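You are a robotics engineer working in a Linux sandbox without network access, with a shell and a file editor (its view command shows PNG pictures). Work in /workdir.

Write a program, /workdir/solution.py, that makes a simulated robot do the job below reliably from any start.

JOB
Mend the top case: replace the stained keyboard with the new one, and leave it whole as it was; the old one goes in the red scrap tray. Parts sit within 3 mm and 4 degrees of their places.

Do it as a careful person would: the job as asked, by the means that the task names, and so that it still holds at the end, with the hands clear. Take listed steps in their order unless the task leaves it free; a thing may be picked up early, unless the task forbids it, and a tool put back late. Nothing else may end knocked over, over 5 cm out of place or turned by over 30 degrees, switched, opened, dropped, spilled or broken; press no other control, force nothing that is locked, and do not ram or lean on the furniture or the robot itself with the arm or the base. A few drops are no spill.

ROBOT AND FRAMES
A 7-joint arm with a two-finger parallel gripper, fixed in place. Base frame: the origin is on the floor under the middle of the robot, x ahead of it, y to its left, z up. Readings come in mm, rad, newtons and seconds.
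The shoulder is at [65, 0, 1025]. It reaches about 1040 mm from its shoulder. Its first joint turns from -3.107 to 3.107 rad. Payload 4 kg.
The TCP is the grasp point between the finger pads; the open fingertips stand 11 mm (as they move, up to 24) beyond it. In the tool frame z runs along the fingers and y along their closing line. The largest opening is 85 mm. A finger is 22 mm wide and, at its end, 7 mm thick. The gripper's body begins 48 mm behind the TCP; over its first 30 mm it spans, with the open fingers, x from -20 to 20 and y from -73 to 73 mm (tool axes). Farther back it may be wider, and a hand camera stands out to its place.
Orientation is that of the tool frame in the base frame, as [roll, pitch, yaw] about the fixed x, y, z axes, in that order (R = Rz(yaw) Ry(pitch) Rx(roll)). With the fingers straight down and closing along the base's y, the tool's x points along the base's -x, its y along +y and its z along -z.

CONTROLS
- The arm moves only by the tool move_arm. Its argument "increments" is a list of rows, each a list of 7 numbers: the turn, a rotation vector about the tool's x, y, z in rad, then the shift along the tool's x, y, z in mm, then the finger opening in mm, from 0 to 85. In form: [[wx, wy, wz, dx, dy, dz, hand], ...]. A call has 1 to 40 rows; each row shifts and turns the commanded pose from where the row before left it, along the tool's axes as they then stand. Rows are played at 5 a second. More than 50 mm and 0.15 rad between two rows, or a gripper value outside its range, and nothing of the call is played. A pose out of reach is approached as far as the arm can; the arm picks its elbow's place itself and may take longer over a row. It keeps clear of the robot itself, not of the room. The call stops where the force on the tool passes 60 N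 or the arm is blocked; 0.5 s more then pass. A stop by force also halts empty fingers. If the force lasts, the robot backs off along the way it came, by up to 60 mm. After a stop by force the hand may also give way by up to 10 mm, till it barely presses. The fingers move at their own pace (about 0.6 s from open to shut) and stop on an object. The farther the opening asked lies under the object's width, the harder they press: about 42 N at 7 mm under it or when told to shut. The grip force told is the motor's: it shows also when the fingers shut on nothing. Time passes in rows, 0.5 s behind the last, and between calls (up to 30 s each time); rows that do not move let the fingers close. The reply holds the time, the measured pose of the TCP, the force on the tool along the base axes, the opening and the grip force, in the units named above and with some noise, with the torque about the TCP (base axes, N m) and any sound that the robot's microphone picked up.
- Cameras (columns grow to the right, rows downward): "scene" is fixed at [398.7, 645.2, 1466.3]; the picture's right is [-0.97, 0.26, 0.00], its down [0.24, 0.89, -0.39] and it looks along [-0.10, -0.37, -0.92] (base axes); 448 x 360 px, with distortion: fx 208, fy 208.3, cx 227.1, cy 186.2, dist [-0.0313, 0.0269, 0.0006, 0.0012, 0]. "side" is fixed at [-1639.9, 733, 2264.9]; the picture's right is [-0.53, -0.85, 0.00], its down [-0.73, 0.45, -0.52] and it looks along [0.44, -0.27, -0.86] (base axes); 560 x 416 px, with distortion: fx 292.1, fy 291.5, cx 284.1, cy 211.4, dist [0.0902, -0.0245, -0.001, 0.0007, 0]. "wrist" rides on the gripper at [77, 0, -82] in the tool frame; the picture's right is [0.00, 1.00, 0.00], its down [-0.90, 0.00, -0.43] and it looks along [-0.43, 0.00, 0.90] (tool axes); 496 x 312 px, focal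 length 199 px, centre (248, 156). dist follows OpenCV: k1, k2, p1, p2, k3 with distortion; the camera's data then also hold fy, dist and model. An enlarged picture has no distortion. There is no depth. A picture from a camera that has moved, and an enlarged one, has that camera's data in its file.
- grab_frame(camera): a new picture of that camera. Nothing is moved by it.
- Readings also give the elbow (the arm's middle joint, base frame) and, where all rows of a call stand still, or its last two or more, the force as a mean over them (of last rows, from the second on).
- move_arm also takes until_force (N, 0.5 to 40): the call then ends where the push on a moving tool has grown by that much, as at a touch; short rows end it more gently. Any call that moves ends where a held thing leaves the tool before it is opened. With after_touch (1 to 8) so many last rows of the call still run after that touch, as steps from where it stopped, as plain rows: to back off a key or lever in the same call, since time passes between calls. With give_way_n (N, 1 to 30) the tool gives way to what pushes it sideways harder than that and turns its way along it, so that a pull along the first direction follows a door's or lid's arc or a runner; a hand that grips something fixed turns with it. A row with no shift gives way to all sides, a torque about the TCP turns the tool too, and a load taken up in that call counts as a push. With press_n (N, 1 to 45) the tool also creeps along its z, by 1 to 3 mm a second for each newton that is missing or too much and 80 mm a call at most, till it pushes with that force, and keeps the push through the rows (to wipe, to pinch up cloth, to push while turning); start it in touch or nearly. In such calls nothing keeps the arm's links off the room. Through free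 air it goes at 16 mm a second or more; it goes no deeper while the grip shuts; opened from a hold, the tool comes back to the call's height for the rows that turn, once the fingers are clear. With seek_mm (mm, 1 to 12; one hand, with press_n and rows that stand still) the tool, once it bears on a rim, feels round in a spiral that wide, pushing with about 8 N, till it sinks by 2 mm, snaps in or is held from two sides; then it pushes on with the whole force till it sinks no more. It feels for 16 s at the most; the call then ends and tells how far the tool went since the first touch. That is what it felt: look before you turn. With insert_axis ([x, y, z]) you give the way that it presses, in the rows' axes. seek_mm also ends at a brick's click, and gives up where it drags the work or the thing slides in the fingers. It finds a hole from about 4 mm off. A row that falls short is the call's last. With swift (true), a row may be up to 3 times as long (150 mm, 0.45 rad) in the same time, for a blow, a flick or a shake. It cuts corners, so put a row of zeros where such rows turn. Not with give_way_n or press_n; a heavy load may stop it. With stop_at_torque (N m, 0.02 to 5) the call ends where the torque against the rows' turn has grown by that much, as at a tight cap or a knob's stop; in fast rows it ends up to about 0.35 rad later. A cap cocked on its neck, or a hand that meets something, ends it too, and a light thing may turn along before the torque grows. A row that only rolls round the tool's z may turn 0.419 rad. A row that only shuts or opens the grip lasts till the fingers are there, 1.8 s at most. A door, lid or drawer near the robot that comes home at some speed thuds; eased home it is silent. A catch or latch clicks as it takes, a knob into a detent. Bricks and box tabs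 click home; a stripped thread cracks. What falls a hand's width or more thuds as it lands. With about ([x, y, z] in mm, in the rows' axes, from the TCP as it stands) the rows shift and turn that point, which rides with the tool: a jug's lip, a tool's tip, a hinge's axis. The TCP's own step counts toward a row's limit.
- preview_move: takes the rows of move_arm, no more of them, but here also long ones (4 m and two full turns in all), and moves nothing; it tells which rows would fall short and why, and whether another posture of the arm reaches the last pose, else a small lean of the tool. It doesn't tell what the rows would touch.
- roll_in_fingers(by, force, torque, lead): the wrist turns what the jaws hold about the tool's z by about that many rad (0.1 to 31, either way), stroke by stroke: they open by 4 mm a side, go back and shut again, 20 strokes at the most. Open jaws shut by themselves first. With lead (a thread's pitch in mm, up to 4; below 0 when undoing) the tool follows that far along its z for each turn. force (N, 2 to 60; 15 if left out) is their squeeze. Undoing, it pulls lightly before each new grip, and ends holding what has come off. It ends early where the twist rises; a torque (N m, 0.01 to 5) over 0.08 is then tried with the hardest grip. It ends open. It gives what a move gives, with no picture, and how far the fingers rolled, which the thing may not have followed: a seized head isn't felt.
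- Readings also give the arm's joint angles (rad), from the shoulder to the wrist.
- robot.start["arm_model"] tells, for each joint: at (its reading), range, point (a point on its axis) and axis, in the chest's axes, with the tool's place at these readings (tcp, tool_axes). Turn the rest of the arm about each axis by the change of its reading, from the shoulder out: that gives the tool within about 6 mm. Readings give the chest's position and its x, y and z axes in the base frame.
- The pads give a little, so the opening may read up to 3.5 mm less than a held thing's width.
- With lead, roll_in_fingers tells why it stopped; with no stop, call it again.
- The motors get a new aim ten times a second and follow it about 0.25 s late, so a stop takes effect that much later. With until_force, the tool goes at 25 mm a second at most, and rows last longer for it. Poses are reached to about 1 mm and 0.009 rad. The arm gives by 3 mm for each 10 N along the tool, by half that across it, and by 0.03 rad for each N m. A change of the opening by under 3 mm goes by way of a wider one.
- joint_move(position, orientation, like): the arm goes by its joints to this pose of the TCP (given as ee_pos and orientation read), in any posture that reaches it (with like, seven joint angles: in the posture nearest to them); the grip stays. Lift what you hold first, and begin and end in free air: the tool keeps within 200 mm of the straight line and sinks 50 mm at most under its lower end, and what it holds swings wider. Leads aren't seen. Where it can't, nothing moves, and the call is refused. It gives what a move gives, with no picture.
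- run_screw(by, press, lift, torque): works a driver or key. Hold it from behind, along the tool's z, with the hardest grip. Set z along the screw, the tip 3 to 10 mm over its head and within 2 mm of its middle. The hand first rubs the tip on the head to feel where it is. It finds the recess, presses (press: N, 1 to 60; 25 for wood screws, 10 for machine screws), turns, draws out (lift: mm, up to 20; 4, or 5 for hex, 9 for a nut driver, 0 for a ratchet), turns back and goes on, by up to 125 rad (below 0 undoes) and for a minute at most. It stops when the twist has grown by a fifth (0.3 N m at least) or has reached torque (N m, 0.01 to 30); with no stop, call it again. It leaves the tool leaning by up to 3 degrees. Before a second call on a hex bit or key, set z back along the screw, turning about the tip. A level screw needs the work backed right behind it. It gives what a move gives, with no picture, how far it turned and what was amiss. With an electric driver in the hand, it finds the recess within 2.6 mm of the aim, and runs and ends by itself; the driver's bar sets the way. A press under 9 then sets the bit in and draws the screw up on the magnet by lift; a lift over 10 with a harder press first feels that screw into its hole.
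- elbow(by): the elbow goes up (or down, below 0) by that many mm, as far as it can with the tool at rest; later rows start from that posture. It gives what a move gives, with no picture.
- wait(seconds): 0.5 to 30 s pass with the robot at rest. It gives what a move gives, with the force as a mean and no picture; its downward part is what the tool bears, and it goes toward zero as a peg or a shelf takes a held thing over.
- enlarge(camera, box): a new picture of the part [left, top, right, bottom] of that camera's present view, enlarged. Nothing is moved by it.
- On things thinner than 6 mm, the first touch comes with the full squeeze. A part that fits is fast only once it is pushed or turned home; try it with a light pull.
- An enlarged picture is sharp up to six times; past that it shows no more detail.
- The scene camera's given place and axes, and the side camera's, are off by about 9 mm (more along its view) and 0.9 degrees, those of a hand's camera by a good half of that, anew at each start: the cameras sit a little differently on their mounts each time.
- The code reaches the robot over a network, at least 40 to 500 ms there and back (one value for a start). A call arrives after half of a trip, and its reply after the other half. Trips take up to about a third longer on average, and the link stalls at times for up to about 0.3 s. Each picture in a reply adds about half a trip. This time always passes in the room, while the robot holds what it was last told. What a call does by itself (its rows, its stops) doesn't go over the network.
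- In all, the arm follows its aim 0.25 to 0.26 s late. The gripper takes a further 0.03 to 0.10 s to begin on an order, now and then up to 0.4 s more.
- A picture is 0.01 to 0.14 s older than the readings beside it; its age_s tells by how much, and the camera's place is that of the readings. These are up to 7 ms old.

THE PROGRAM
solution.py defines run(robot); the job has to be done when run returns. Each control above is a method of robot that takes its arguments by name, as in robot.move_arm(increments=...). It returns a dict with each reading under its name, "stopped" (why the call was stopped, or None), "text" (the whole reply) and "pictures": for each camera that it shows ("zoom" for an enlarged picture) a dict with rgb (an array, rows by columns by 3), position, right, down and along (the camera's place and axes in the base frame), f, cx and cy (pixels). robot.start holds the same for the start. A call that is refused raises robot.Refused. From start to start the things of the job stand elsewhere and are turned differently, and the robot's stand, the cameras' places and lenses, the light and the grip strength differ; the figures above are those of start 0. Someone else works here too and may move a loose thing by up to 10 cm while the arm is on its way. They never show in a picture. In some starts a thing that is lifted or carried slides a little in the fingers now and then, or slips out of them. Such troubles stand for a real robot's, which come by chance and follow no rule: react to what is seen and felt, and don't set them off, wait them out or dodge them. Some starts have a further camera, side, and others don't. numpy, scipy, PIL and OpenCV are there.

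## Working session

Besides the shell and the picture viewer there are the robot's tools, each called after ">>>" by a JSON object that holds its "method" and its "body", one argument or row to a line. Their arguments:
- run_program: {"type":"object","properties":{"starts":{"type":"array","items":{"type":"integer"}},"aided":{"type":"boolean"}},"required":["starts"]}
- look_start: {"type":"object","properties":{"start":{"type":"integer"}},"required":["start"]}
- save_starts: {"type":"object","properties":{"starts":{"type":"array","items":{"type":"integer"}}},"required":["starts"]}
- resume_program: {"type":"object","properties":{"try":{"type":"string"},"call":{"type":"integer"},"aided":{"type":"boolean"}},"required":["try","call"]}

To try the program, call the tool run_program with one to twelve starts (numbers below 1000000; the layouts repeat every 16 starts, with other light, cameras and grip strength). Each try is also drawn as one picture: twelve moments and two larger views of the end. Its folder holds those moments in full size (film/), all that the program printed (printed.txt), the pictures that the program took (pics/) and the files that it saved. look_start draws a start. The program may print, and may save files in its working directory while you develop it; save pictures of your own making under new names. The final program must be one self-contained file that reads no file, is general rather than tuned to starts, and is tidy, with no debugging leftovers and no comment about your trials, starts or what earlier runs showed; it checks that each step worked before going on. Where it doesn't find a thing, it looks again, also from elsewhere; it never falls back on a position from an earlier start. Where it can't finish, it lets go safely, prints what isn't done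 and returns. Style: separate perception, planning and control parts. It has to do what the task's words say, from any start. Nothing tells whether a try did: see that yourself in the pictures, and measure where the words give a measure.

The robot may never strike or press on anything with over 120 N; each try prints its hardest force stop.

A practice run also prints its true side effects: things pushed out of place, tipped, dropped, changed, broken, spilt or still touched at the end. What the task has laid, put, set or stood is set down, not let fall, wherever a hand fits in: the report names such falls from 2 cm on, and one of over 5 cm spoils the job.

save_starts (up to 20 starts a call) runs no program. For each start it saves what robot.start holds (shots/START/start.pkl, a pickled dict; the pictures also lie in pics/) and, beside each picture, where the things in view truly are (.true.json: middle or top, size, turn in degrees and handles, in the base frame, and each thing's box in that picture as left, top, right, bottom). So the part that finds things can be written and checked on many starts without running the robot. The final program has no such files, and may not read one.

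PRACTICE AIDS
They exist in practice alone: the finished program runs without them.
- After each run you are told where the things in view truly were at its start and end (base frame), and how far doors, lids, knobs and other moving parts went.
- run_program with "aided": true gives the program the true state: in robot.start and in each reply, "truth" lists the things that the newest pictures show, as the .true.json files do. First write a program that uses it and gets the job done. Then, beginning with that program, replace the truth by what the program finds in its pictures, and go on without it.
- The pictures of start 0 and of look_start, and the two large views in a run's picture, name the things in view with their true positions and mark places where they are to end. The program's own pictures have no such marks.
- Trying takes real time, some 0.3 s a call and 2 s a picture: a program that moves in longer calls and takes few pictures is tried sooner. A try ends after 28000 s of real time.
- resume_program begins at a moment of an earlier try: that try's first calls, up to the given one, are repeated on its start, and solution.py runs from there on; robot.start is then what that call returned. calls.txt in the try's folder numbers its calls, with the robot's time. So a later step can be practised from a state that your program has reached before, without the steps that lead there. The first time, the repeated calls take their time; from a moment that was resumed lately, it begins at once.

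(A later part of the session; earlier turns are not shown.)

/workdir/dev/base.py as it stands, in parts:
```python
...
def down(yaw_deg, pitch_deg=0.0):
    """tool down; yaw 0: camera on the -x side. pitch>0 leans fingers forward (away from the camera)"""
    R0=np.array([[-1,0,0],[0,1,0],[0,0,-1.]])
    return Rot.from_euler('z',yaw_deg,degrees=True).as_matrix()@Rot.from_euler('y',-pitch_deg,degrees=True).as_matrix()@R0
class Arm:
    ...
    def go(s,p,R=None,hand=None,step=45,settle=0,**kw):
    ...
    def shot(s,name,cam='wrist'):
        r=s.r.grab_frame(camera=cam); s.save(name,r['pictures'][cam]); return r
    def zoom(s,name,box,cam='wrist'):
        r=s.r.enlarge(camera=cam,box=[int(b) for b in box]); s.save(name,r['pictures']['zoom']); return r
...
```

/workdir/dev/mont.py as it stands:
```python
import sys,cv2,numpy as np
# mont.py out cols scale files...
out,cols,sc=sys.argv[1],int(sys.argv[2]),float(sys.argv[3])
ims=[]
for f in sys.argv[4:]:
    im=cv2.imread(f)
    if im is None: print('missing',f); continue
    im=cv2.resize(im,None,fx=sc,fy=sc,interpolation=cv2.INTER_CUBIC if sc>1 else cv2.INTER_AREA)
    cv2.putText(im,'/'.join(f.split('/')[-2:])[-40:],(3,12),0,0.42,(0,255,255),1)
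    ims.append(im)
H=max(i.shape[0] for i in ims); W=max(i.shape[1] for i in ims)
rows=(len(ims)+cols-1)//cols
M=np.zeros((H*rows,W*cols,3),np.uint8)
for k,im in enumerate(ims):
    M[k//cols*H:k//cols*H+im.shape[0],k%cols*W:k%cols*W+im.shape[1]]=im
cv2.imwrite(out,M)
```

View /workdir/pics/a.png

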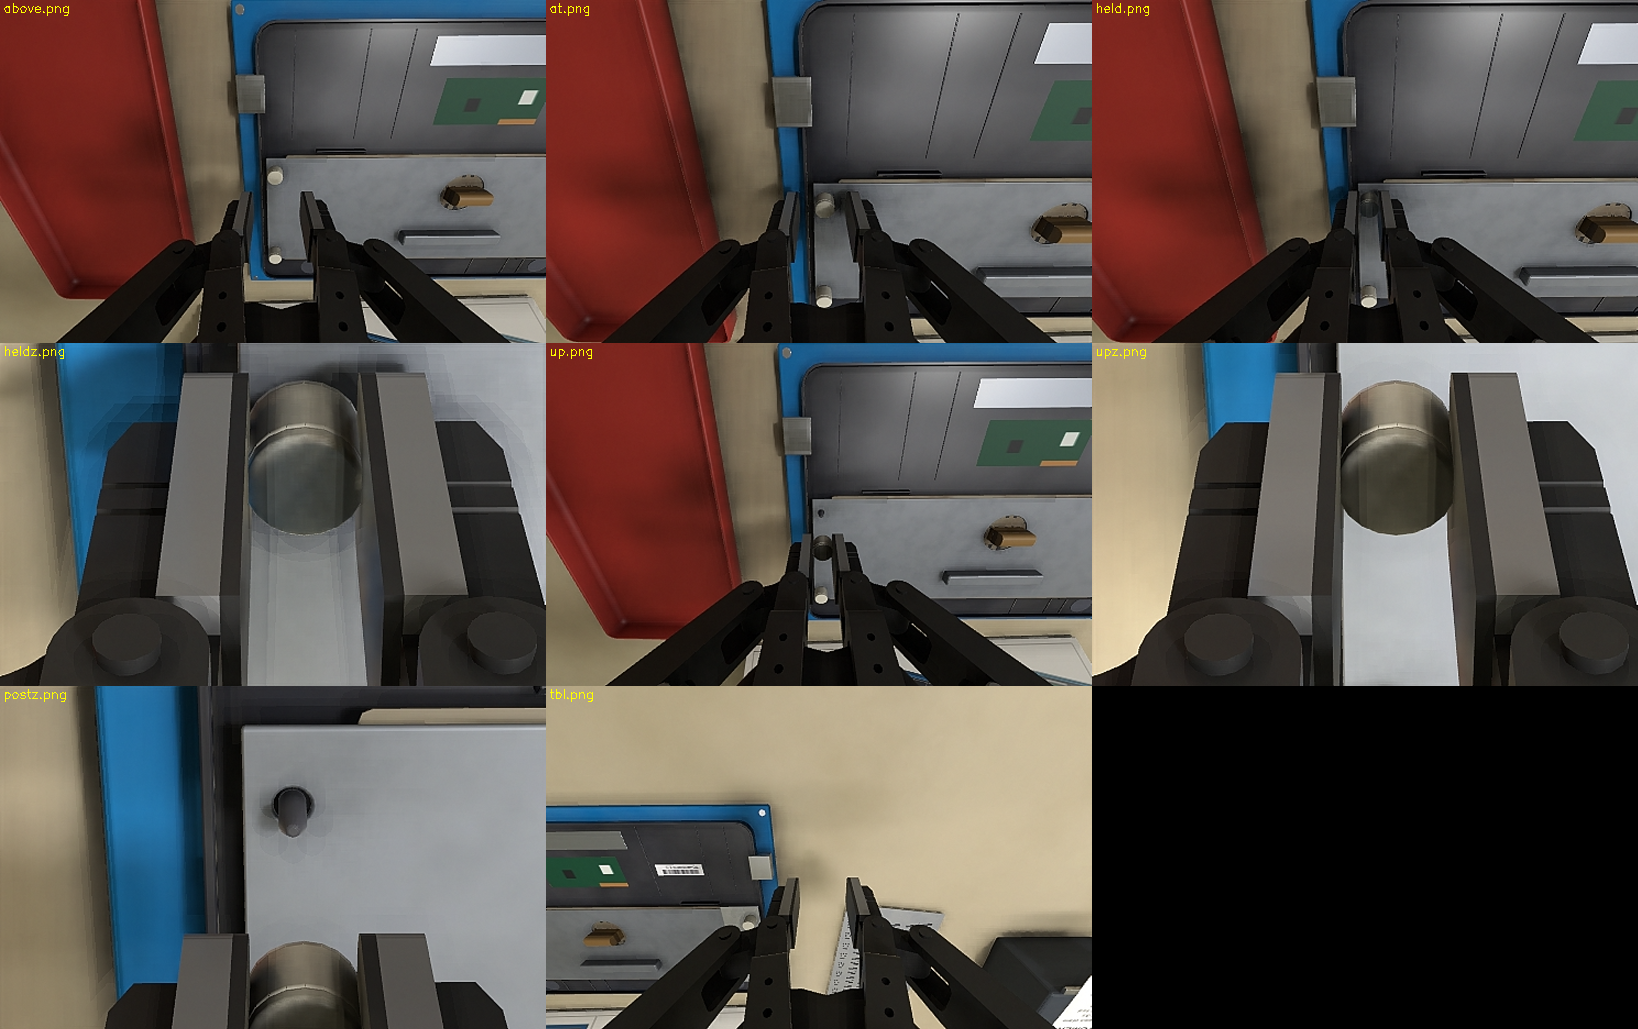

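```bash
cd /workdir; cat > dev/maps.py <<'E'
import pickle,json,glob,numpy as np,cv2
def proj(pic,P):
    d=P-pic['position']; z=d@pic['along']; z=np.where(z>1,z,np.nan)
    x=(d@pic['right'])/z; y=(d@pic['down'])/z
    if 'dist' in pic:
        k1,k2,p1,p2,k3=pic['dist']; r2=x*x+y*y; k=1+k1*r2+k2*r2**2+k3*r2**3
        x,y=x*k+2*p1*x*y+p2*(r2+2*x*x), y*k+p1*(r2+2*y*y)+2*p2*x*y
        x=np.where(r2<3,x,np.nan)
    return pic['cx']+pic['f']*x, pic['cy']+pic.get('fy',pic['f'])*y
ims=[]
for s in range(16):
    d=pickle.load(open(f'shots/{s}/start.pkl','rb'))
    T=[t for f in glob.glob(f'shots/{s}/pics/*.true.json') for t in json.load(open(f))['things']]
    pl=[t for t in T if t['name']=='backing plate'][0]
    a=np.radians(pl['yaw']); u=np.array([np.cos(a),np.sin(a),0]); v=np.array([-np.sin(a),np.cos(a),0])
    S=3.5
    U,V=np.meshgrid(np.arange(-750,900,S),np.arange(500,-400,-S))
    P=np.array([*pl['centre'][:2],740])+U[...,None]*u+V[...,None]*v
    x,y=proj(d['pictures']['scene'],P)
    im=cv2.remap(d['pictures']['scene']['rgb'],np.nan_to_num(x,nan=-9).astype('f'),np.nan_to_num(y,nan=-9).astype('f'),cv2.INTER_LINEAR)
    r=np.hypot(P[...,0]-65,P[...,1]); im[abs(r-720)<2.5]=(0,255,0)
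    im[(abs(U%100)<S)&(abs(V%100)<S)]=(0,0,255)
    cv2.putText(im,str(s),(5,25),0,1,(255,0,0),2); ims.append(im)
M=np.vstack([np.hstack(ims[i*4:i*4+4]) for i in range(4)])
cv2.imwrite('pics/a.png',M[:,:,::-1])
E
python3 dev/maps.py
```

```text
(no output)
```

View /workdir/pics/a.png

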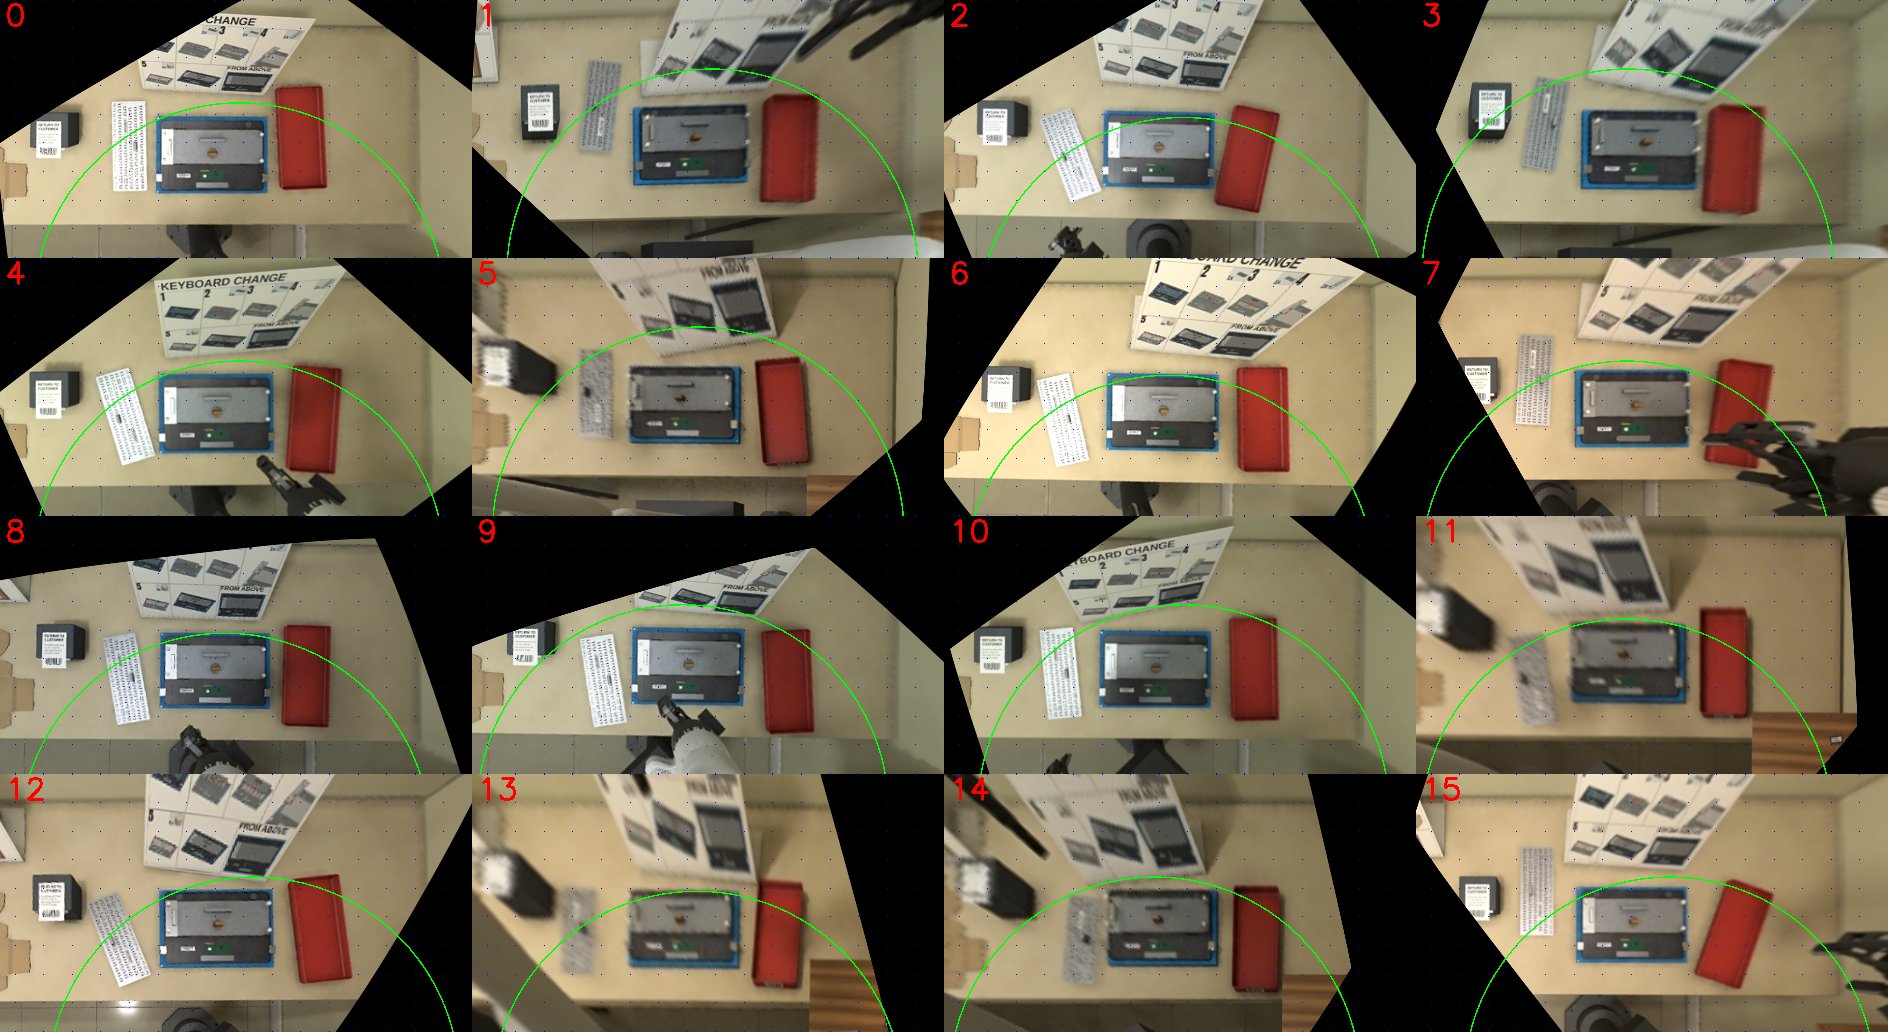

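```bash
cd /workdir; cat > dev/exp.py <<'E'
class X(Arm):
    def tr(s,name,near=None):
        c=[t for t in s.last.get('truth',[]) if t['name']==name and 'centre' in t]
        if near is not None: c.sort(key=lambda t:np.linalg.norm(np.array(t['centre'])-near))
        return c[0] if c else None
    def heard(s): return [l for l in s.last['text'].split('\n') if 'heard' in l]
    def fine(s,p,R=None):
        s.go(p,R,settle=1)
    def touch(s,dz,f=4):
        r=s.go(s.p+[0,0,dz],step=2,until_force=f); print('   touch',r['ee_pos'],s.heard()); return r
    def zat(s,name,P,half=41):
        pic=s.pic; c=proj(pic,P); h=half*312/496
        c[0]=np.clip(c[0],half,496-half); c[1]=np.clip(c[1],h,312-h)
        s.zoom(name,[c[0]-half,c[1]-h,c[0]+half,c[1]+h])
    def look(s,name):
        r=s.shot(name); s.pic=r['pictures']['wrist']; s.truth=r.get('truth'); return r
    def tell(s,*names):
        for t in s.truth:
            if t['name'] in names and 'centre' in t: print('   TRUE',t['name'],t['centre'],t['yaw'],t['tilt'],t['foot_top_z'])
E
cat dev/base.py dev/exp.py > solution.py; cat >> solution.py <<'E'
def run(robot):
    a=X(robot)
    C=np.array([525,90,0.]); U=np.array([0,-1,0.]); V=np.array([1,0,0.])
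    def W(u,v,z): return C+u*U+v*V+[0,0,z]
    a.go(W(0,-60,900),down(-90),hand=30)
    print(a.last['joint angles'])
    a.go(W(0,-100,860),down(-179),hand=30); print(a.last['joint angles'])
    a.look('palm'); a.zat('palmL',W(-100,-110,752),100); a.zat('palmR',W(100,-110,752),100)
    R=down(-179)
    for i,(u,v,top,pu,pv) in enumerate([(164,44,771,142,-90),(164,-44,771,142,-125),(-164,-44,773,-145,-135),(-164,44,773,-145,-90)]):
        a.go(W(u,v,810),R,hand=30); a.fine(W(u,v,top+15.5)); a.go(a.p,hand=0)
        a.go(W(u,v,815),step=6); print(a.heard())
        a.go(W(pu,pv,815)); a.go(W(pu,pv,790)); a.touch(-20); a.go(a.p,hand=26); a.go(W(pu,pv,820))
        a.look(f'cap{i}'); a.tell('retaining cap')
    a.go(W(-145,0,830),R,hand=30); a.look('br0'); a.zat('br0a',W(-164,44,765)); a.zat('br0b',W(-164,-44,765))
    a.fine(W(-145,0,787)); a.go(a.p,hand=0); a.go(W(-145,0,815),step=6,settle=3); print(a.heard(),a.last['mean force'],a.last['wrist_torque'])
    a.look('br1'); a.tell('steel bracket'); a.zat('br1a',W(-164,44,790)); a.zat('br1b',W(-164,-44,790))
    a.go(W(-145,0,830));a.go(W(-400,-190,830)); a.go(W(-400,-190,778)); a.touch(-20); a.go(a.p,hand=26); a.go(W(-400,-190,830)); a.look('br2'); a.tell('steel bracket')
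    R=down(-90)
    a.go(W(0,24,830),R,hand=30); print(a.last['joint angles']); a.look('pl0')
    a.fine(W(0,24,786)); a.go(a.p,hand=0); a.go(W(0,24,815),step=6,settle=3); print(a.heard(),a.last['mean force'],a.last['wrist_torque'])
    a.look('pl1'); a.tell('backing plate')
    a.go(W(0,-212,815)); print(a.last['joint angles']); a.go(W(0,-212,778)); a.touch(-20); print(a.last['joint angles']); a.go(a.p,hand=26); a.go(W(0,-212,850)); a.look('pl2'); a.tell('backing plate')
    a.go(W(0,-22,850),R,hand=30); a.look('kb0'); a.zat('kb0z',W(0,-22,765))
    a.fine(W(0,-22,786)); a.go(a.p,hand=0); a.go(W(0,-22,820),step=6,settle=3); print(a.heard(),a.last['mean force'],a.last['wrist_torque'])
    a.look('kb1'); a.tell('stained keyboard')
    a.go([465+22,-233,820],down(-182)); print(a.last['joint angles']); a.go(a.p-[22,22,0]); a.go(a.p-[0,0,30]);a.touch(-20); a.go(a.p,hand=26); a.go(a.p+[0,0,80]); a.look('kb2'); a.tell('stained keyboard')
    a.go(W(0,-60,900),down(-179,-25)); a.look('empty')
    for i,(u,v) in enumerate([(150,50),(150,-50),(-150,50),(-150,-50)]): a.zat(f'empty{i}',W(u,v,755),50)
E
```

```text
(no output)
```

>>> {"method": "run_program", "body": {
  "starts": [1],
  "aided": true
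}}

```text
start 1: the program ran to its end; ended at 119 s after 94 calls; force stops 0; side effects: none; picture: runs/005_start1/film.png
truly, at the start (base frame, mm): new keyboard middle [637.0, 397.0, 751.0], turned 173.0 degrees; backing plate middle [525.0, 90.0, 764.0], turned -90.0 degrees; steel bracket middle [525.0, 243.0, 765.0], turned -90.0 degrees; retaining cap middle [481.0, 254.0, 767.0], turned -90.0 degrees; retaining cap middle [569.0, 254.0, 767.0], turned -90.0 degrees; retaining cap middle [481.0, -74.0, 766.0], turned -90.0 degrees; retaining cap middle [569.0, -74.0, 766.0], turned -90.0 degrees; stained keyboard middle [525.0, 90.0, 764.0], turned -90.0 degrees; red scrap tray top [465.0, -233.0, 744.0], turned -92.0 degrees; leaflet middle [768.0, 44.0, 873.0], turned -88.0 degrees
truly, at the end (base frame, mm): new keyboard middle [637.0, 397.0, 751.0], turned 173.0 degrees; backing plate middle [290.0, 89.0, 746.0], turned -90.0 degrees; steel bracket middle [289.0, 242.0, 747.0], turned -90.0 degrees; retaining cap middle [390.0, 235.0, 758.0], turned -90.0 degrees; retaining cap middle [435.0, 235.0, 758.0], turned -90.0 degrees; retaining cap middle [401.0, -52.0, 758.0], turned -90.0 degrees; retaining cap middle [433.0, -52.0, 758.0], turned -90.0 degrees; stained keyboard middle [464.0, -270.0, 766.0], turned 178.0 degrees; red scrap tray top [465.0, -234.0, 744.0], turned -92.0 degrees; leaflet middle [768.0, 44.0, 873.0], turned -88.0 degrees; red scrap tray middle [465.0, -234.0, 752.0], turned -92.0 degrees
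truly, parts that move: brown mailer right inner wall turns from 90 (shut) to 0 (open) degrees: 0 at the start, 0 to 0 on the way, 0 at the end; brown mailer right wall top turns from 90 (shut) to 0 (open) degrees: 0 at the start, 0 to 0 on the way, 0 at the end; brown mailer right outer wall turns from 90 (shut) to 0 (open) degrees: 0 at the start, 0 to 0 on the way, 0 at the end; brown mailer right front ear turns from 90 (shut) to 0 (open) degrees: -0 at the start, -0 to -0 on the way, -0 at the end; brown mailer right back ear turns from 90 (shut) to 0 (open) degrees: 0 at the start, 0 to 0 on the way, 0 at the end; brown mailer right lid wing turns from 90 (shut) to 0 (open) degrees: 0 at the start, 0 to 0 on the way, 0 at the end
, 1.569] F [-0.6, 0.4, -2.4] w 11.9 37.6 None t 91.6
[0.044, 0.405, -0.386, 2.391, 0.403, 0.394, 0.796]
go [313.  90. 778.] -> [312.3, 90.9, 779.1] [3.136, -0.002, 1.569] F [0.0, 0.5, -1.7] w 11.9 37.7 None t 92.5
go [313.  90. 758.] -> [314.1, 91.2, 767.2] [3.136, -0.002, 1.569] F [0.2, -0.1, -0.7] w 11.9 37.3 stopped in row 7: the force on the tool changed by as much as was asked; the commanded pose now lies on the row's line, as far along as the tool got t 94.7
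   touch [314.1, 91.2, 767.2] []
[0.197, 0.548, -0.188, 2.429, 0.538, 0.192, 0.684]
go [314.1  91.2 767.2] -> [314.0, 91.1, 767.2] [3.136, 0.0, 1.569] F [1.0, 1.1, 0.3] w 26.3 0.1 None t 96.3
go [313.  90. 850.] -> [314.2, 88.3, 852.2] [3.131, 0.0, 1.569] F [-0.1, 0.6, 0.5] w 26.3 0.0 None t 97.4
   TRUE backing plate [290.0, 89.0, 746.0] -90.0 0 [740.0, 751.0]
go [503.  90. 850.] -> [504.0, 88.7, 850.4] [3.141, -0.002, 1.569] F [-0.1, -0.1, -0.6] w 30.2 0.1 None t 99.7
go [503.  90. 786.] -> [503.9, 90.3, 785.0] [3.141, -0.002, 1.569] F [0.1, 0.4, -0.5] w 30.2 0.0 None t 101.8
go [503.  90. 786.] -> [503.8, 90.4, 785.2] [3.141, -0.002, 1.569] F [-0.3, -0.4, 0.9] w 12.0 37.8 None t 102.9
go [503.  90. 820.] -> [503.0, 89.0, 819.2] [3.141, -0.002, 1.569] F [0.5, -1.4, 0.2] w 12.0 37.8 None t 105.4
[] [-0.11, 0.17, -0.96] [0.01, 0.02, 0.0]
   TRUE stained keyboard [525.0, 88.0, 798.0] -90.0 0 [787.0, 809.0]
go [ 487 -233  820] -> [487.8, -233.2, 819.3] [-3.136, 0.003, -0.035] F [-0.6, -0.8, -1.0] w 12.0 38.0 None t 109.0
[-0.52, 0.686, -0.026, 1.67, 0.019, 0.791, 0.45]
go [ 465. -255.  820.] -> [464.8, -255.0, 820.7] [-3.14, 0.001, -0.031] F [-0.5, 0.3, -0.4] w 12.0 37.9 None t 109.9
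go [ 465. -255.  790.] -> [465.5, -256.1, 793.6] [3.137, 0.005, -0.037] F [-0.2, 1.5, 3.7] w 12.0 37.5 None t 110.8
go [ 465. -255.  770.] -> [465.6, -255.9, 792.4] [3.131, 0.005, -0.037] F [0.4, 0.0, 1.1] w 12.3 37.7 stopped in row 3: the force on the tool changed by as much as was asked; the commanded pose now lies on the row's line, as far along as the tool got t 112.2
   touch [465.6, -255.9, 792.4] []
go [ 465.6 -255.9  792.4] -> [465.3, -256.1, 792.5] [3.141, -0.002, -0.037] F [0.5, -0.6, 0.3] w 26.4 0.0 None t 113.3
go [ 465.6 -255.9  872.4] -> [465.9, -255.8, 873.2] [3.14, -0.005, -0.037] F [0.3, 0.0, -0.1] w 26.4 0.1 None t 114.5
   TRUE stained keyboard [464.0, -274.0, 767.0] 178.0 13 [743.0, 790.0]
go [465.  90. 900.] -> [463.2, 91.3, 904.9] [-3.126, -0.44, 0.012] F [-0.9, -0.4, 0.5] w 26.4 0.0 None t 117.3
```

```bash
cd /workdir/runs/005_start1; grep -n -E "^\[|touch |TRUE (steel|back)|go \[.*(787|786)\.\]" printed.txt | cut -c1-170 | head -40; python3 /workdir/dev/mont.py /workdir/pics/a.png 3 1.2 palm.png palmL.png palmR.png br0.png br0a.png br0b.png br1.png br1a.png br1b.png;python3 /workdir/dev/mont.py /workdir/pics/b.png 3 1.2 pl0.png pl1.png pl2.png kb0.png kb0z.png kb1.png empty.png empty?.png kb2.png
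```

```text
2:[-0.113, 0.471, -0.454, 1.824, 0.248, 0.911, 1.115]
4:[0.213, 0.419, -0.037, 2.018, 0.024, 0.703, -0.253]
9:['heard: pop']
13:   touch [434.6, -51.8, 779.2] []
22:['heard: pop']
26:   touch [400.1, -51.8, 780.1] []
35:['heard: pop']
39:   touch [389.3, 235.1, 780.2] []
48:['heard: pop']
52:   touch [436.0, 235.1, 779.1] []
59:go [525. 235. 787.] -> [522.8, 235.3, 786.9] [3.138, -0.003, 0.021] F [0.3, 0.2, -0.1] w 30.0 0.1 None t 66.3
60:go [525. 235. 787.] -> [522.8, 235.8, 787.1] [3.14, -0.003, 0.019] F [-0.2, 1.5, 0.1] w 12.0 38.0 None t 67.4
62:[] [0.06, -0.29, 0.0] [0.02, -0.01, -0.01]
63:   TRUE steel bracket [524.0, 243.0, 765.0] -90.0 0 [760.0, 771.0]
68:   touch [334.7, 489.2, 764.0] []
71:   TRUE steel bracket [524.0, 243.0, 765.0] -90.0 0 [760.0, 771.0]
73:[-0.079, 0.728, -0.419, 1.625, 0.361, 0.86, 1.091]
74:go [549.  90. 786.] -> [550.6, 92.5, 785.5] [3.136, -0.002, 1.569] F [-0.9, -0.2, -0.3] w 30.0 0.1 None t 85.6
75:go [549.  90. 786.] -> [549.7, 92.6, 785.9] [3.138, -0.002, 1.569] F [-2.9, -0.3, 0.5] w 11.9 38.1 None t 86.9
77:[] [0.14, -0.17, -1.49] [-0.02, -0.01, -0.01]
78:   TRUE backing plate [526.0, 88.0, 793.0] -90.0 0 [787.0, 799.0]
80:[0.044, 0.405, -0.386, 2.391, 0.403, 0.394, 0.796]
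83:   touch [314.1, 91.2, 767.2] []
84:[0.197, 0.548, -0.188, 2.429, 0.538, 0.192, 0.684]
87:   TRUE backing plate [290.0, 89.0, 746.0] -90.0 0 [740.0, 751.0]
89:go [503.  90. 786.] -> [503.9, 90.3, 785.0] [3.141, -0.002, 1.569] F [0.1, 0.4, -0.5] w 30.2 0.0 None t 101.8
90:go [503.  90. 786.] -> [503.8, 90.4, 785.2] [3.141, -0.002, 1.569] F [-0.3, -0.4, 0.9] w 12.0 37.8 None t 102.9
92:[] [-0.11, 0.17, -0.96] [0.01, 0.02, 0.0]
95:[-0.52, 0.686, -0.026, 1.67, 0.019, 0.791, 0.45]
99:   touch [465.6, -255.9, 792.4] []
```

View /workdir/pics/a.png

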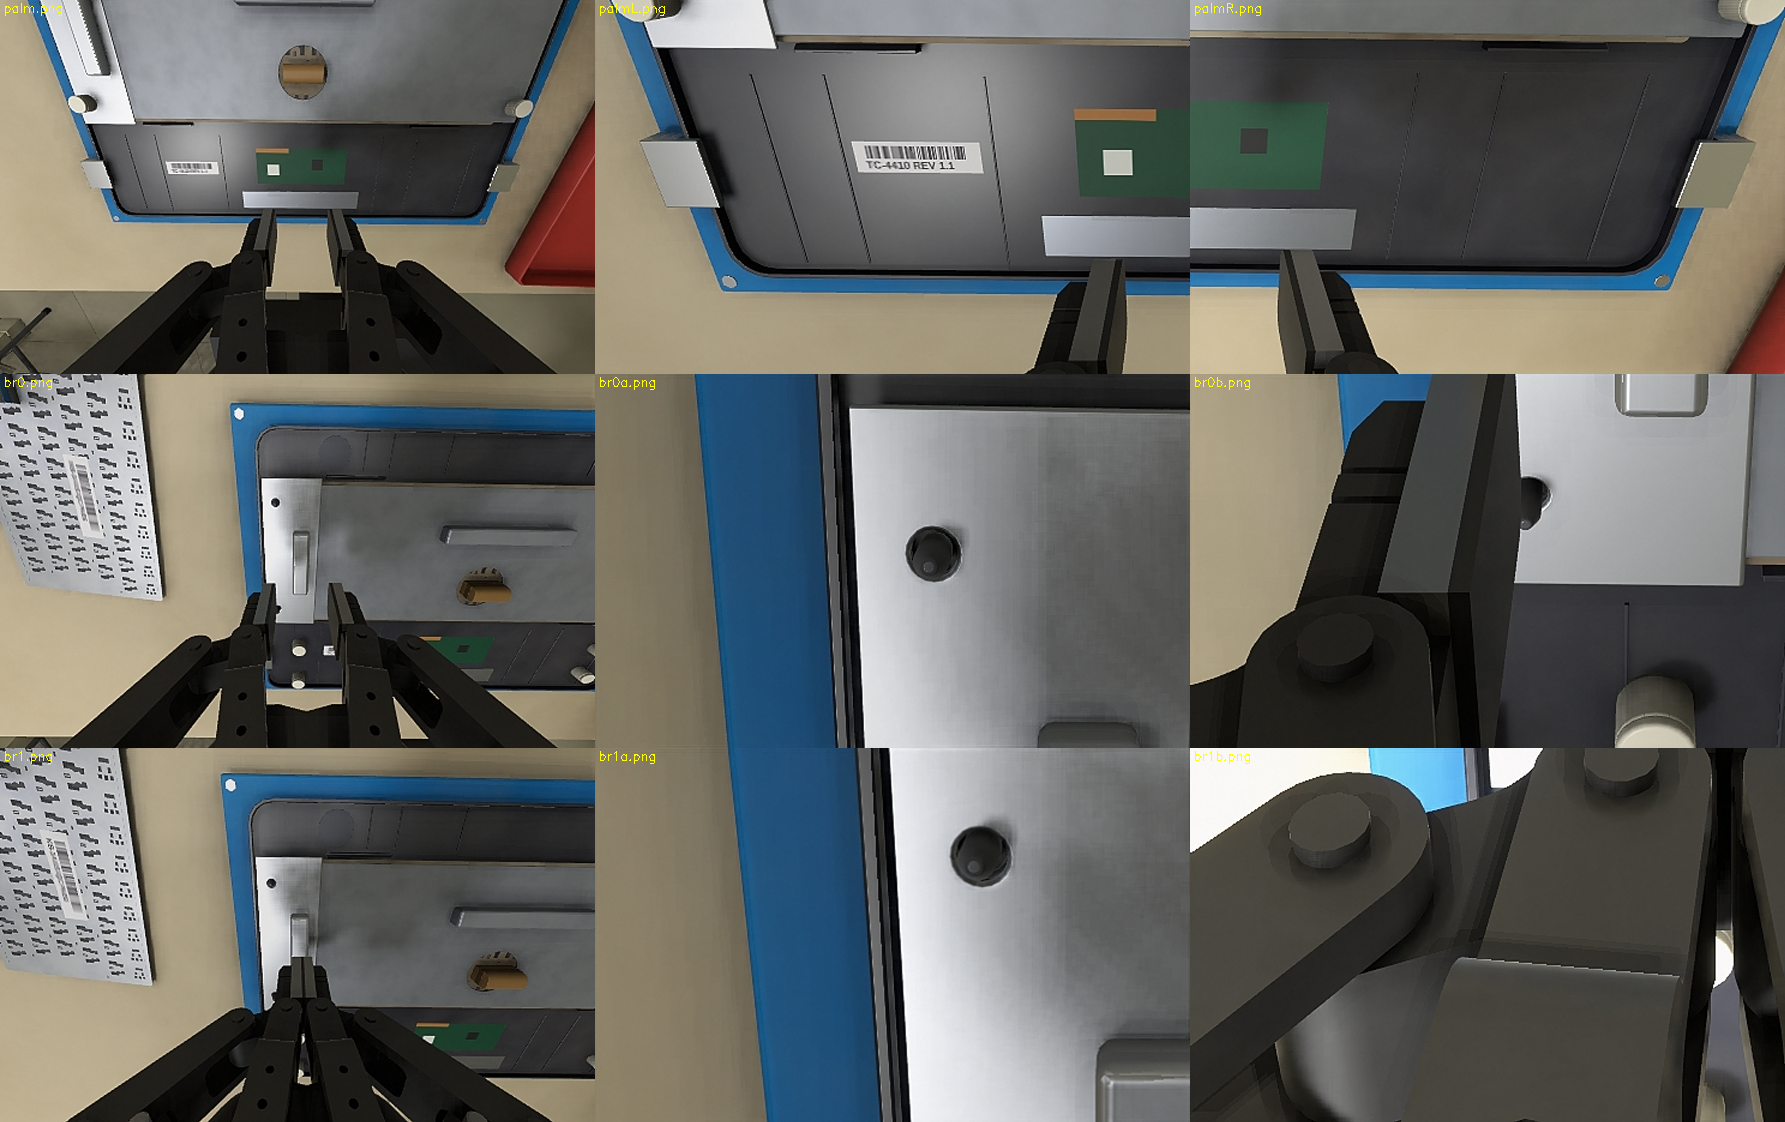

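View /workdir/pics/b.png

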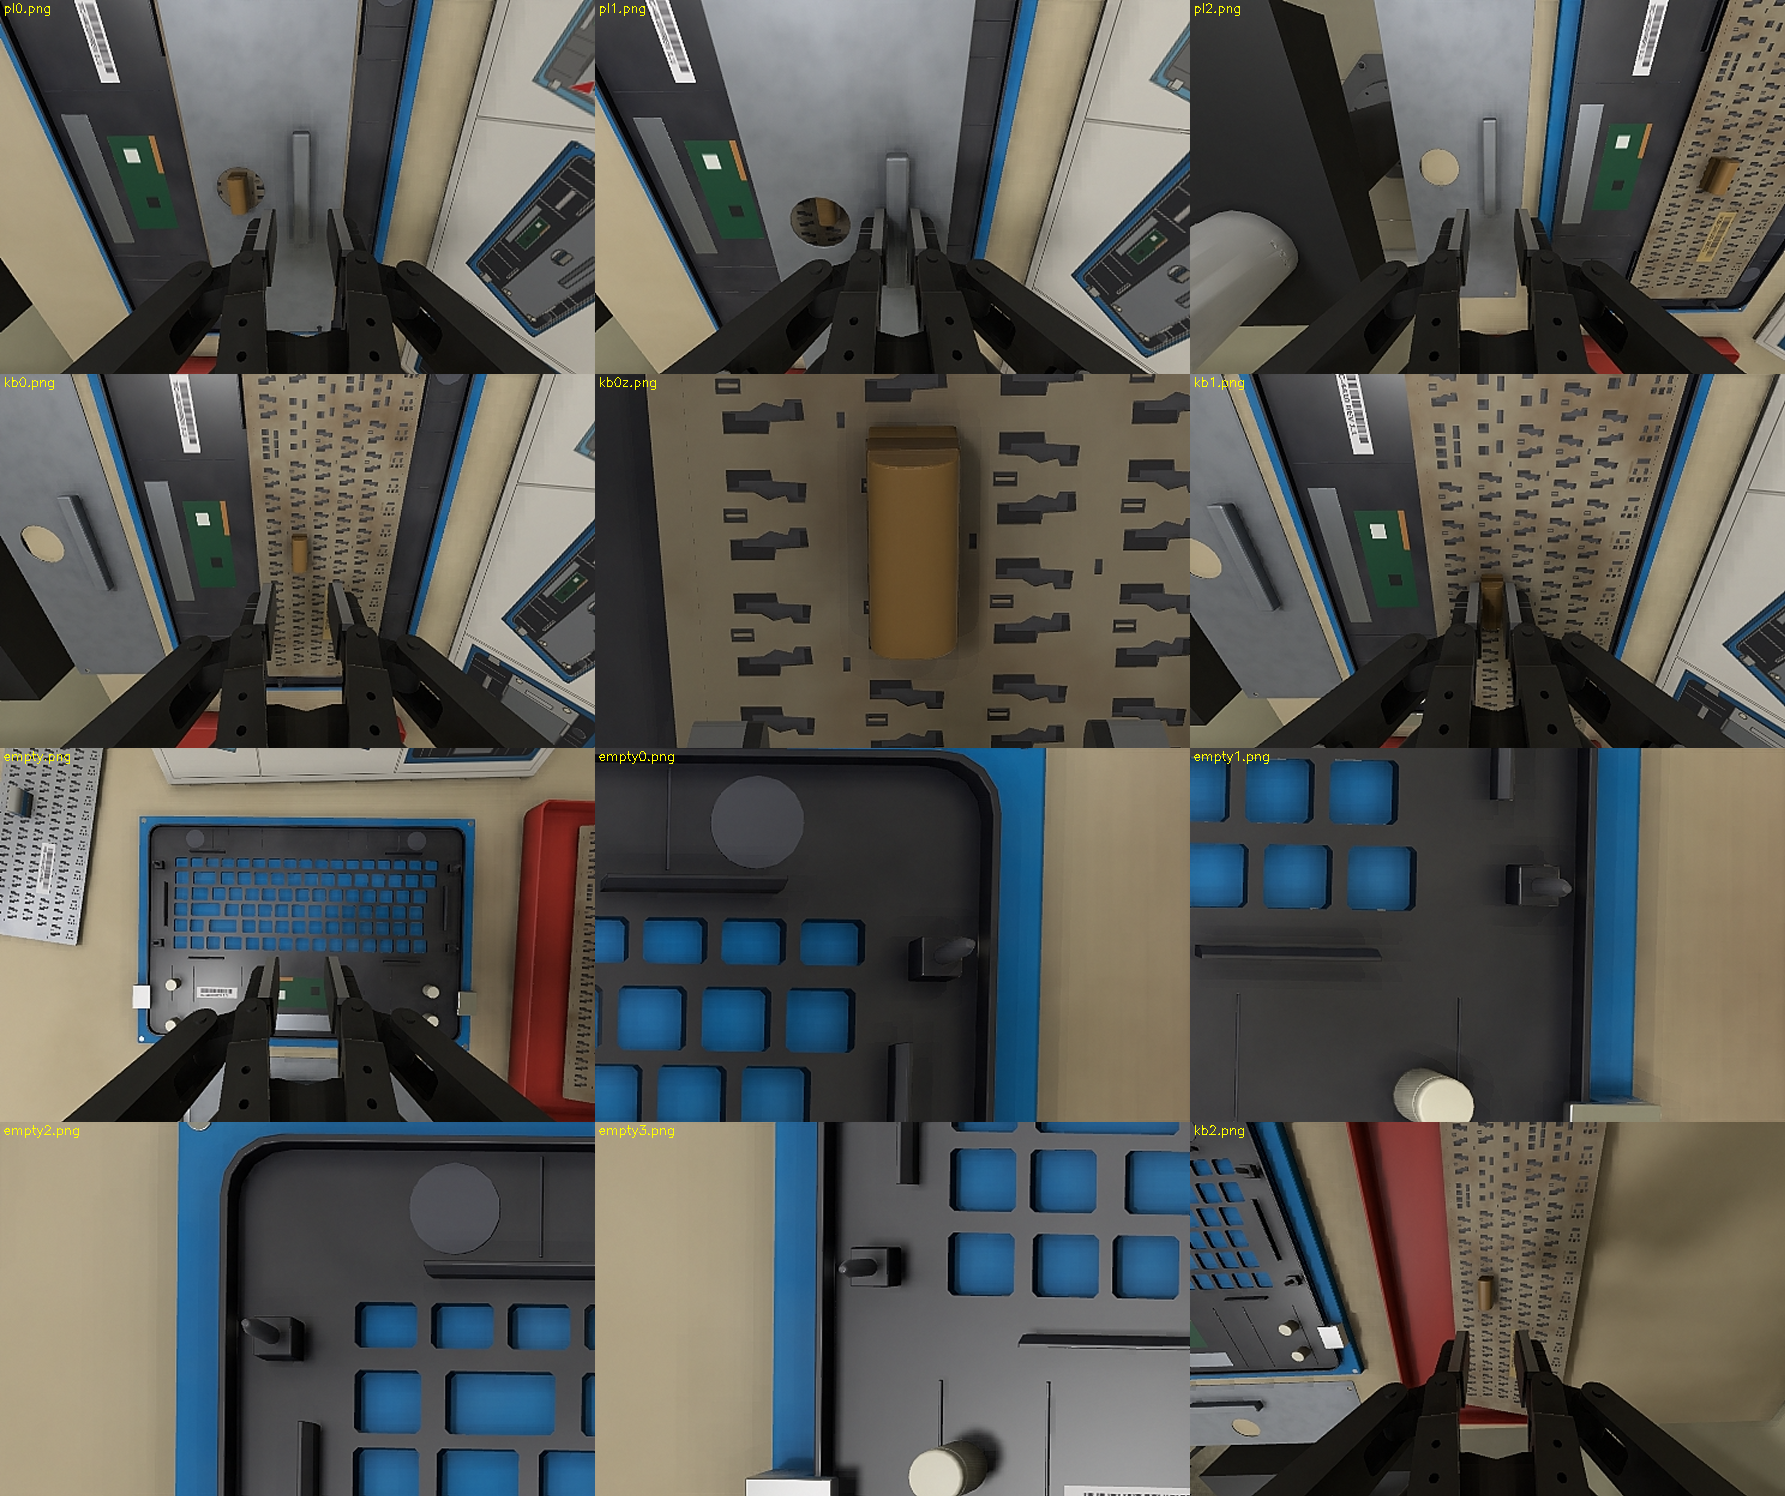

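```bash
cd /workdir/runs/005_start1; sed -n '5,16p;57,66p;73,78p' printed.txt | cut -c1-260; python3 - <<'E'
import cv2
im=cv2.imread('film.png'); print(im.shape)
E
```

```text
go [569. -74. 810.] -> [570.4, -72.4, 811.2] [-3.14, 0.004, 0.017] F [-0.5, -0.1, -0.3] w 30.0 0.0 None t 9.8
go [569.  -74.  786.5] -> [570.1, -74.3, 786.4] [-3.14, 0.004, 0.016] F [1.3, -1.1, -0.2] w 30.0 0.0 None t 11.7
go [569.  -74.  786.5] -> [570.8, -74.0, 786.7] [-3.14, 0.002, 0.016] F [1.6, -0.6, 0.9] w 12.7 38.0 None t 13.0
go [569. -74. 815.] -> [569.8, -73.6, 814.8] [-3.138, 0.004, 0.016] F [-0.5, 0.7, -0.1] w 12.7 37.5 None t 14.8
['heard: pop']
go [435. -52. 815.] -> [434.9, -50.7, 816.1] [-3.14, 0.0, 0.018] F [-0.4, -0.9, 1.0] w 12.7 37.8 None t 16.3
go [435. -52. 790.] -> [434.5, -51.5, 790.4] [-3.138, 0.004, 0.016] F [0.2, -1.1, -0.1] w 12.7 38.1 None t 17.3
go [435. -52. 770.] -> [434.6, -51.8, 779.2] [-3.138, 0.004, 0.016] F [-0.6, -0.6, 0.5] w 12.7 37.7 stopped in row 8: the force on the tool changed by as much as was asked; the commanded pose now lies on the row's line, as far along as the tool got t 19.5
   touch [434.6, -51.8, 779.2] []
go [434.6 -51.8 779.2] -> [434.6, -51.8, 779.2] [-3.138, 0.004, 0.016] F [0.3, 0.3, -0.1] w 26.4 0.1 None t 20.7
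go [435. -52. 820.] -> [434.2, -51.6, 820.8] [-3.138, 0.004, 0.016] F [-0.9, -0.2, -0.8] w 26.4 0.0 None t 22.4
   TRUE retaining cap [481.0, -74.0, 766.0] -90.0 0 [760.0, 771.0]
   TRUE retaining cap [401.0, -52.0, 758.0] -90.0 0 [753.0, 764.0]
go [525. 235. 830.] -> [524.0, 236.0, 830.7] [3.14, 0.0, 0.021] F [0.0, -0.3, -0.5] w 30.0 0.2 None t 64.0
go [525. 235. 787.] -> [522.8, 235.3, 786.9] [3.138, -0.003, 0.021] F [0.3, 0.2, -0.1] w 30.0 0.1 None t 66.3
go [525. 235. 787.] -> [522.8, 235.8, 787.1] [3.14, -0.003, 0.019] F [-0.2, 1.5, 0.1] w 12.0 38.0 None t 67.4
go [525. 235. 815.] -> [524.6, 234.5, 815.3] [3.14, -0.003, 0.019] F [-0.5, 0.4, -0.4] w 0.0 27.9 stopped in row 8: the held thing left the tool; the commanded pose is now the measured one t 69.6
[] [0.06, -0.29, 0.0] [0.02, -0.01, -0.01]
   TRUE steel bracket [524.0, 243.0, 765.0] -90.0 0 [760.0, 771.0]
go [525. 235. 830.] -> [524.7, 235.1, 829.3] [3.14, -0.003, 0.019] F [-0.8, -0.3, -0.4] w 0.0 27.9 None t 71.6
go [335. 490. 830.] -> [336.7, 489.6, 826.6] [3.136, -0.006, 0.018] F [0.0, -0.3, 0.4] w 0.0 27.3 None t 74.0
go [335. 490. 778.] -> [334.8, 490.4, 775.8] [3.14, -0.003, 0.019] F [-0.8, -0.4, 0.2] w 0.0 27.9 None t 75.1
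[-0.079, 0.728, -0.419, 1.625, 0.361, 0.86, 1.091]
go [549.  90. 786.] -> [550.6, 92.5, 785.5] [3.136, -0.002, 1.569] F [-0.9, -0.2, -0.3] w 30.0 0.1 None t 85.6
go [549.  90. 786.] -> [549.7, 92.6, 785.9] [3.138, -0.002, 1.569] F [-2.9, -0.3, 0.5] w 11.9 38.1 None t 86.9
go [549.  90. 815.] -> [549.7, 90.2, 814.9] [3.136, 0.0, 1.569] F [0.4, -1.0, -0.3] w 11.9 38.1 None t 89.3
[] [0.14, -0.17, -1.49] [-0.02, -0.01, -0.01]
   TRUE backing plate [526.0, 88.0, 793.0] -90.0 0 [787.0, 799.0]
(1000, 1280, 3)
```

View /workdir/runs/005_start1/film.png

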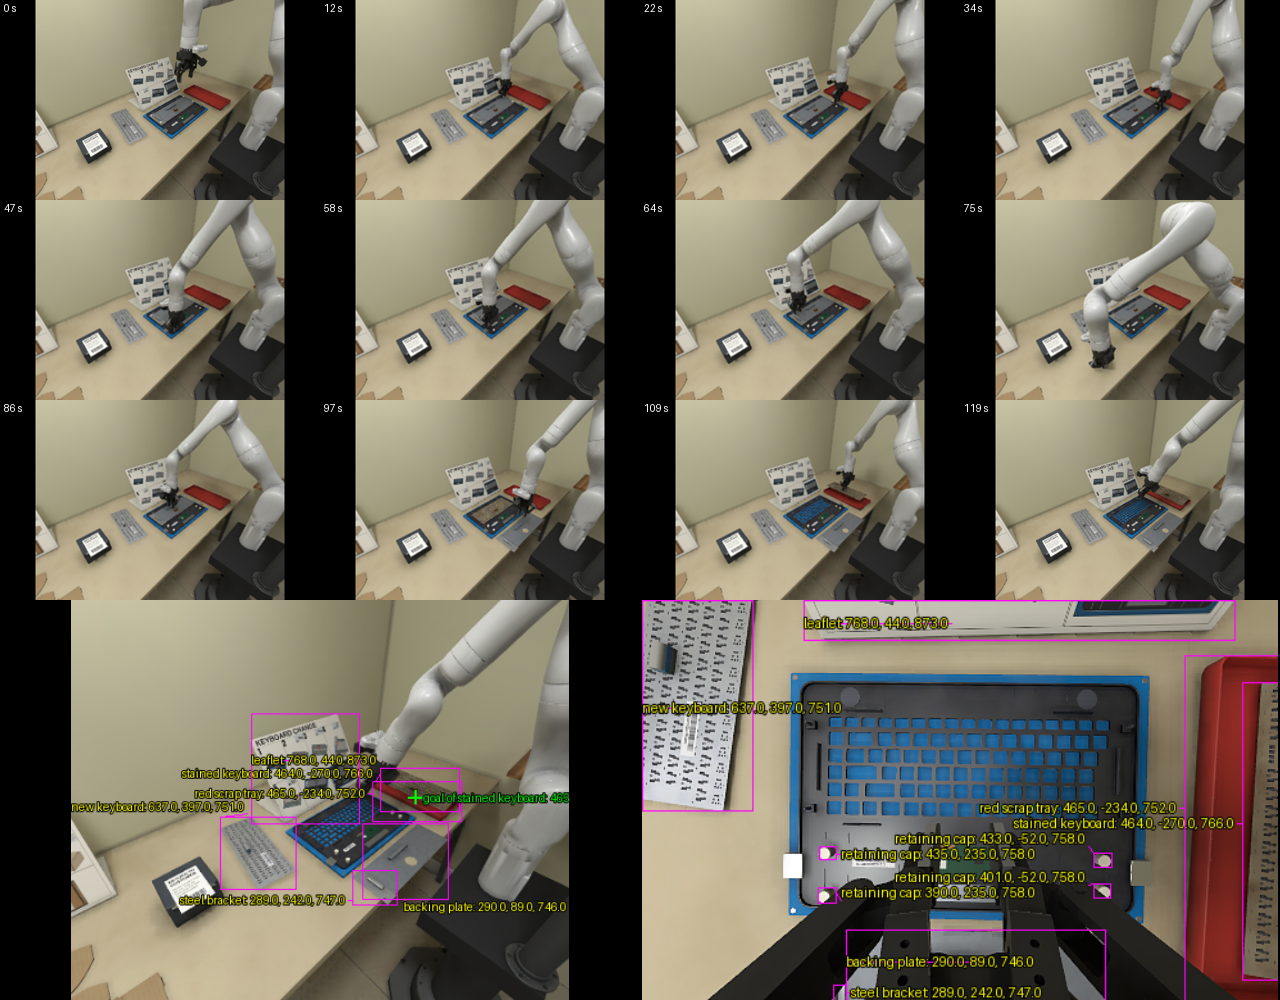

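```bash
cd /workdir; cat dev/base.py dev/exp.py > solution.py; cat >> solution.py <<'E'
def run(robot):
    a=X(robot)
    C=np.array([525,90,0.]); U=np.array([0,-1,0.]); V=np.array([1,0,0.])
    def W(u,v,z): return C+u*U+v*V+[0,0,z]
    def cam_at(P,R): return P-R@np.array([77,0,-82.])
    pts={'s0':(-186,-166,750),'s1':(186,-166,750),'s2':(-186,88,750),'s3':(186,88,750),'c0':(-164,-44,773),'c1':(-164,44,773),'c2':(164,-44,771),'c3':(164,44,771)}
    views=[((0,-80,1020),0,-25),((-60,-40,1030),-90,-20),((0,-10,1020),-179,-25),((0,80,1000),-179,0),((60,-40,1030),-265,-20),((-120,20,900),-179,-25),((120,20,900),-179,-25),((0,-60,960),-179,-40)]
    for k,(p,yaw,pit) in enumerate(views):
        R=down(yaw,pit); a.go(cam_at(W(*p),R),R,hand=0,settle=3)
        a.look(f'v{k}')
        for n,q in pts.items():
            c=proj(a.pic,W(*q))
            if 12<c[0]<484 and 12<c[1]<300 and not (c[1]>165 and abs(c[0]-243)<25+(c[1]-165)*1.6): a.zat(f'v{k}_{n}',W(*q))
    R=down(-179)
    for tgt in [W(164,44,810),W(-164,44,810),W(0,-212,800)]:
        a.go(tgt,R,hand=30,settle=1)
        for i in range(5):
            e=tgt-np.array(a.last['ee_pos']); print('  err',e.round(1)); a.go(a.p+e,settle=1)
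        off=a.p-tgt
        for i in range(3):
            a.go(a.p-[0,0,3],step=1,settle=1)
        a.go(a.p+[0,0,30])
E
```

```text
(no output)
```

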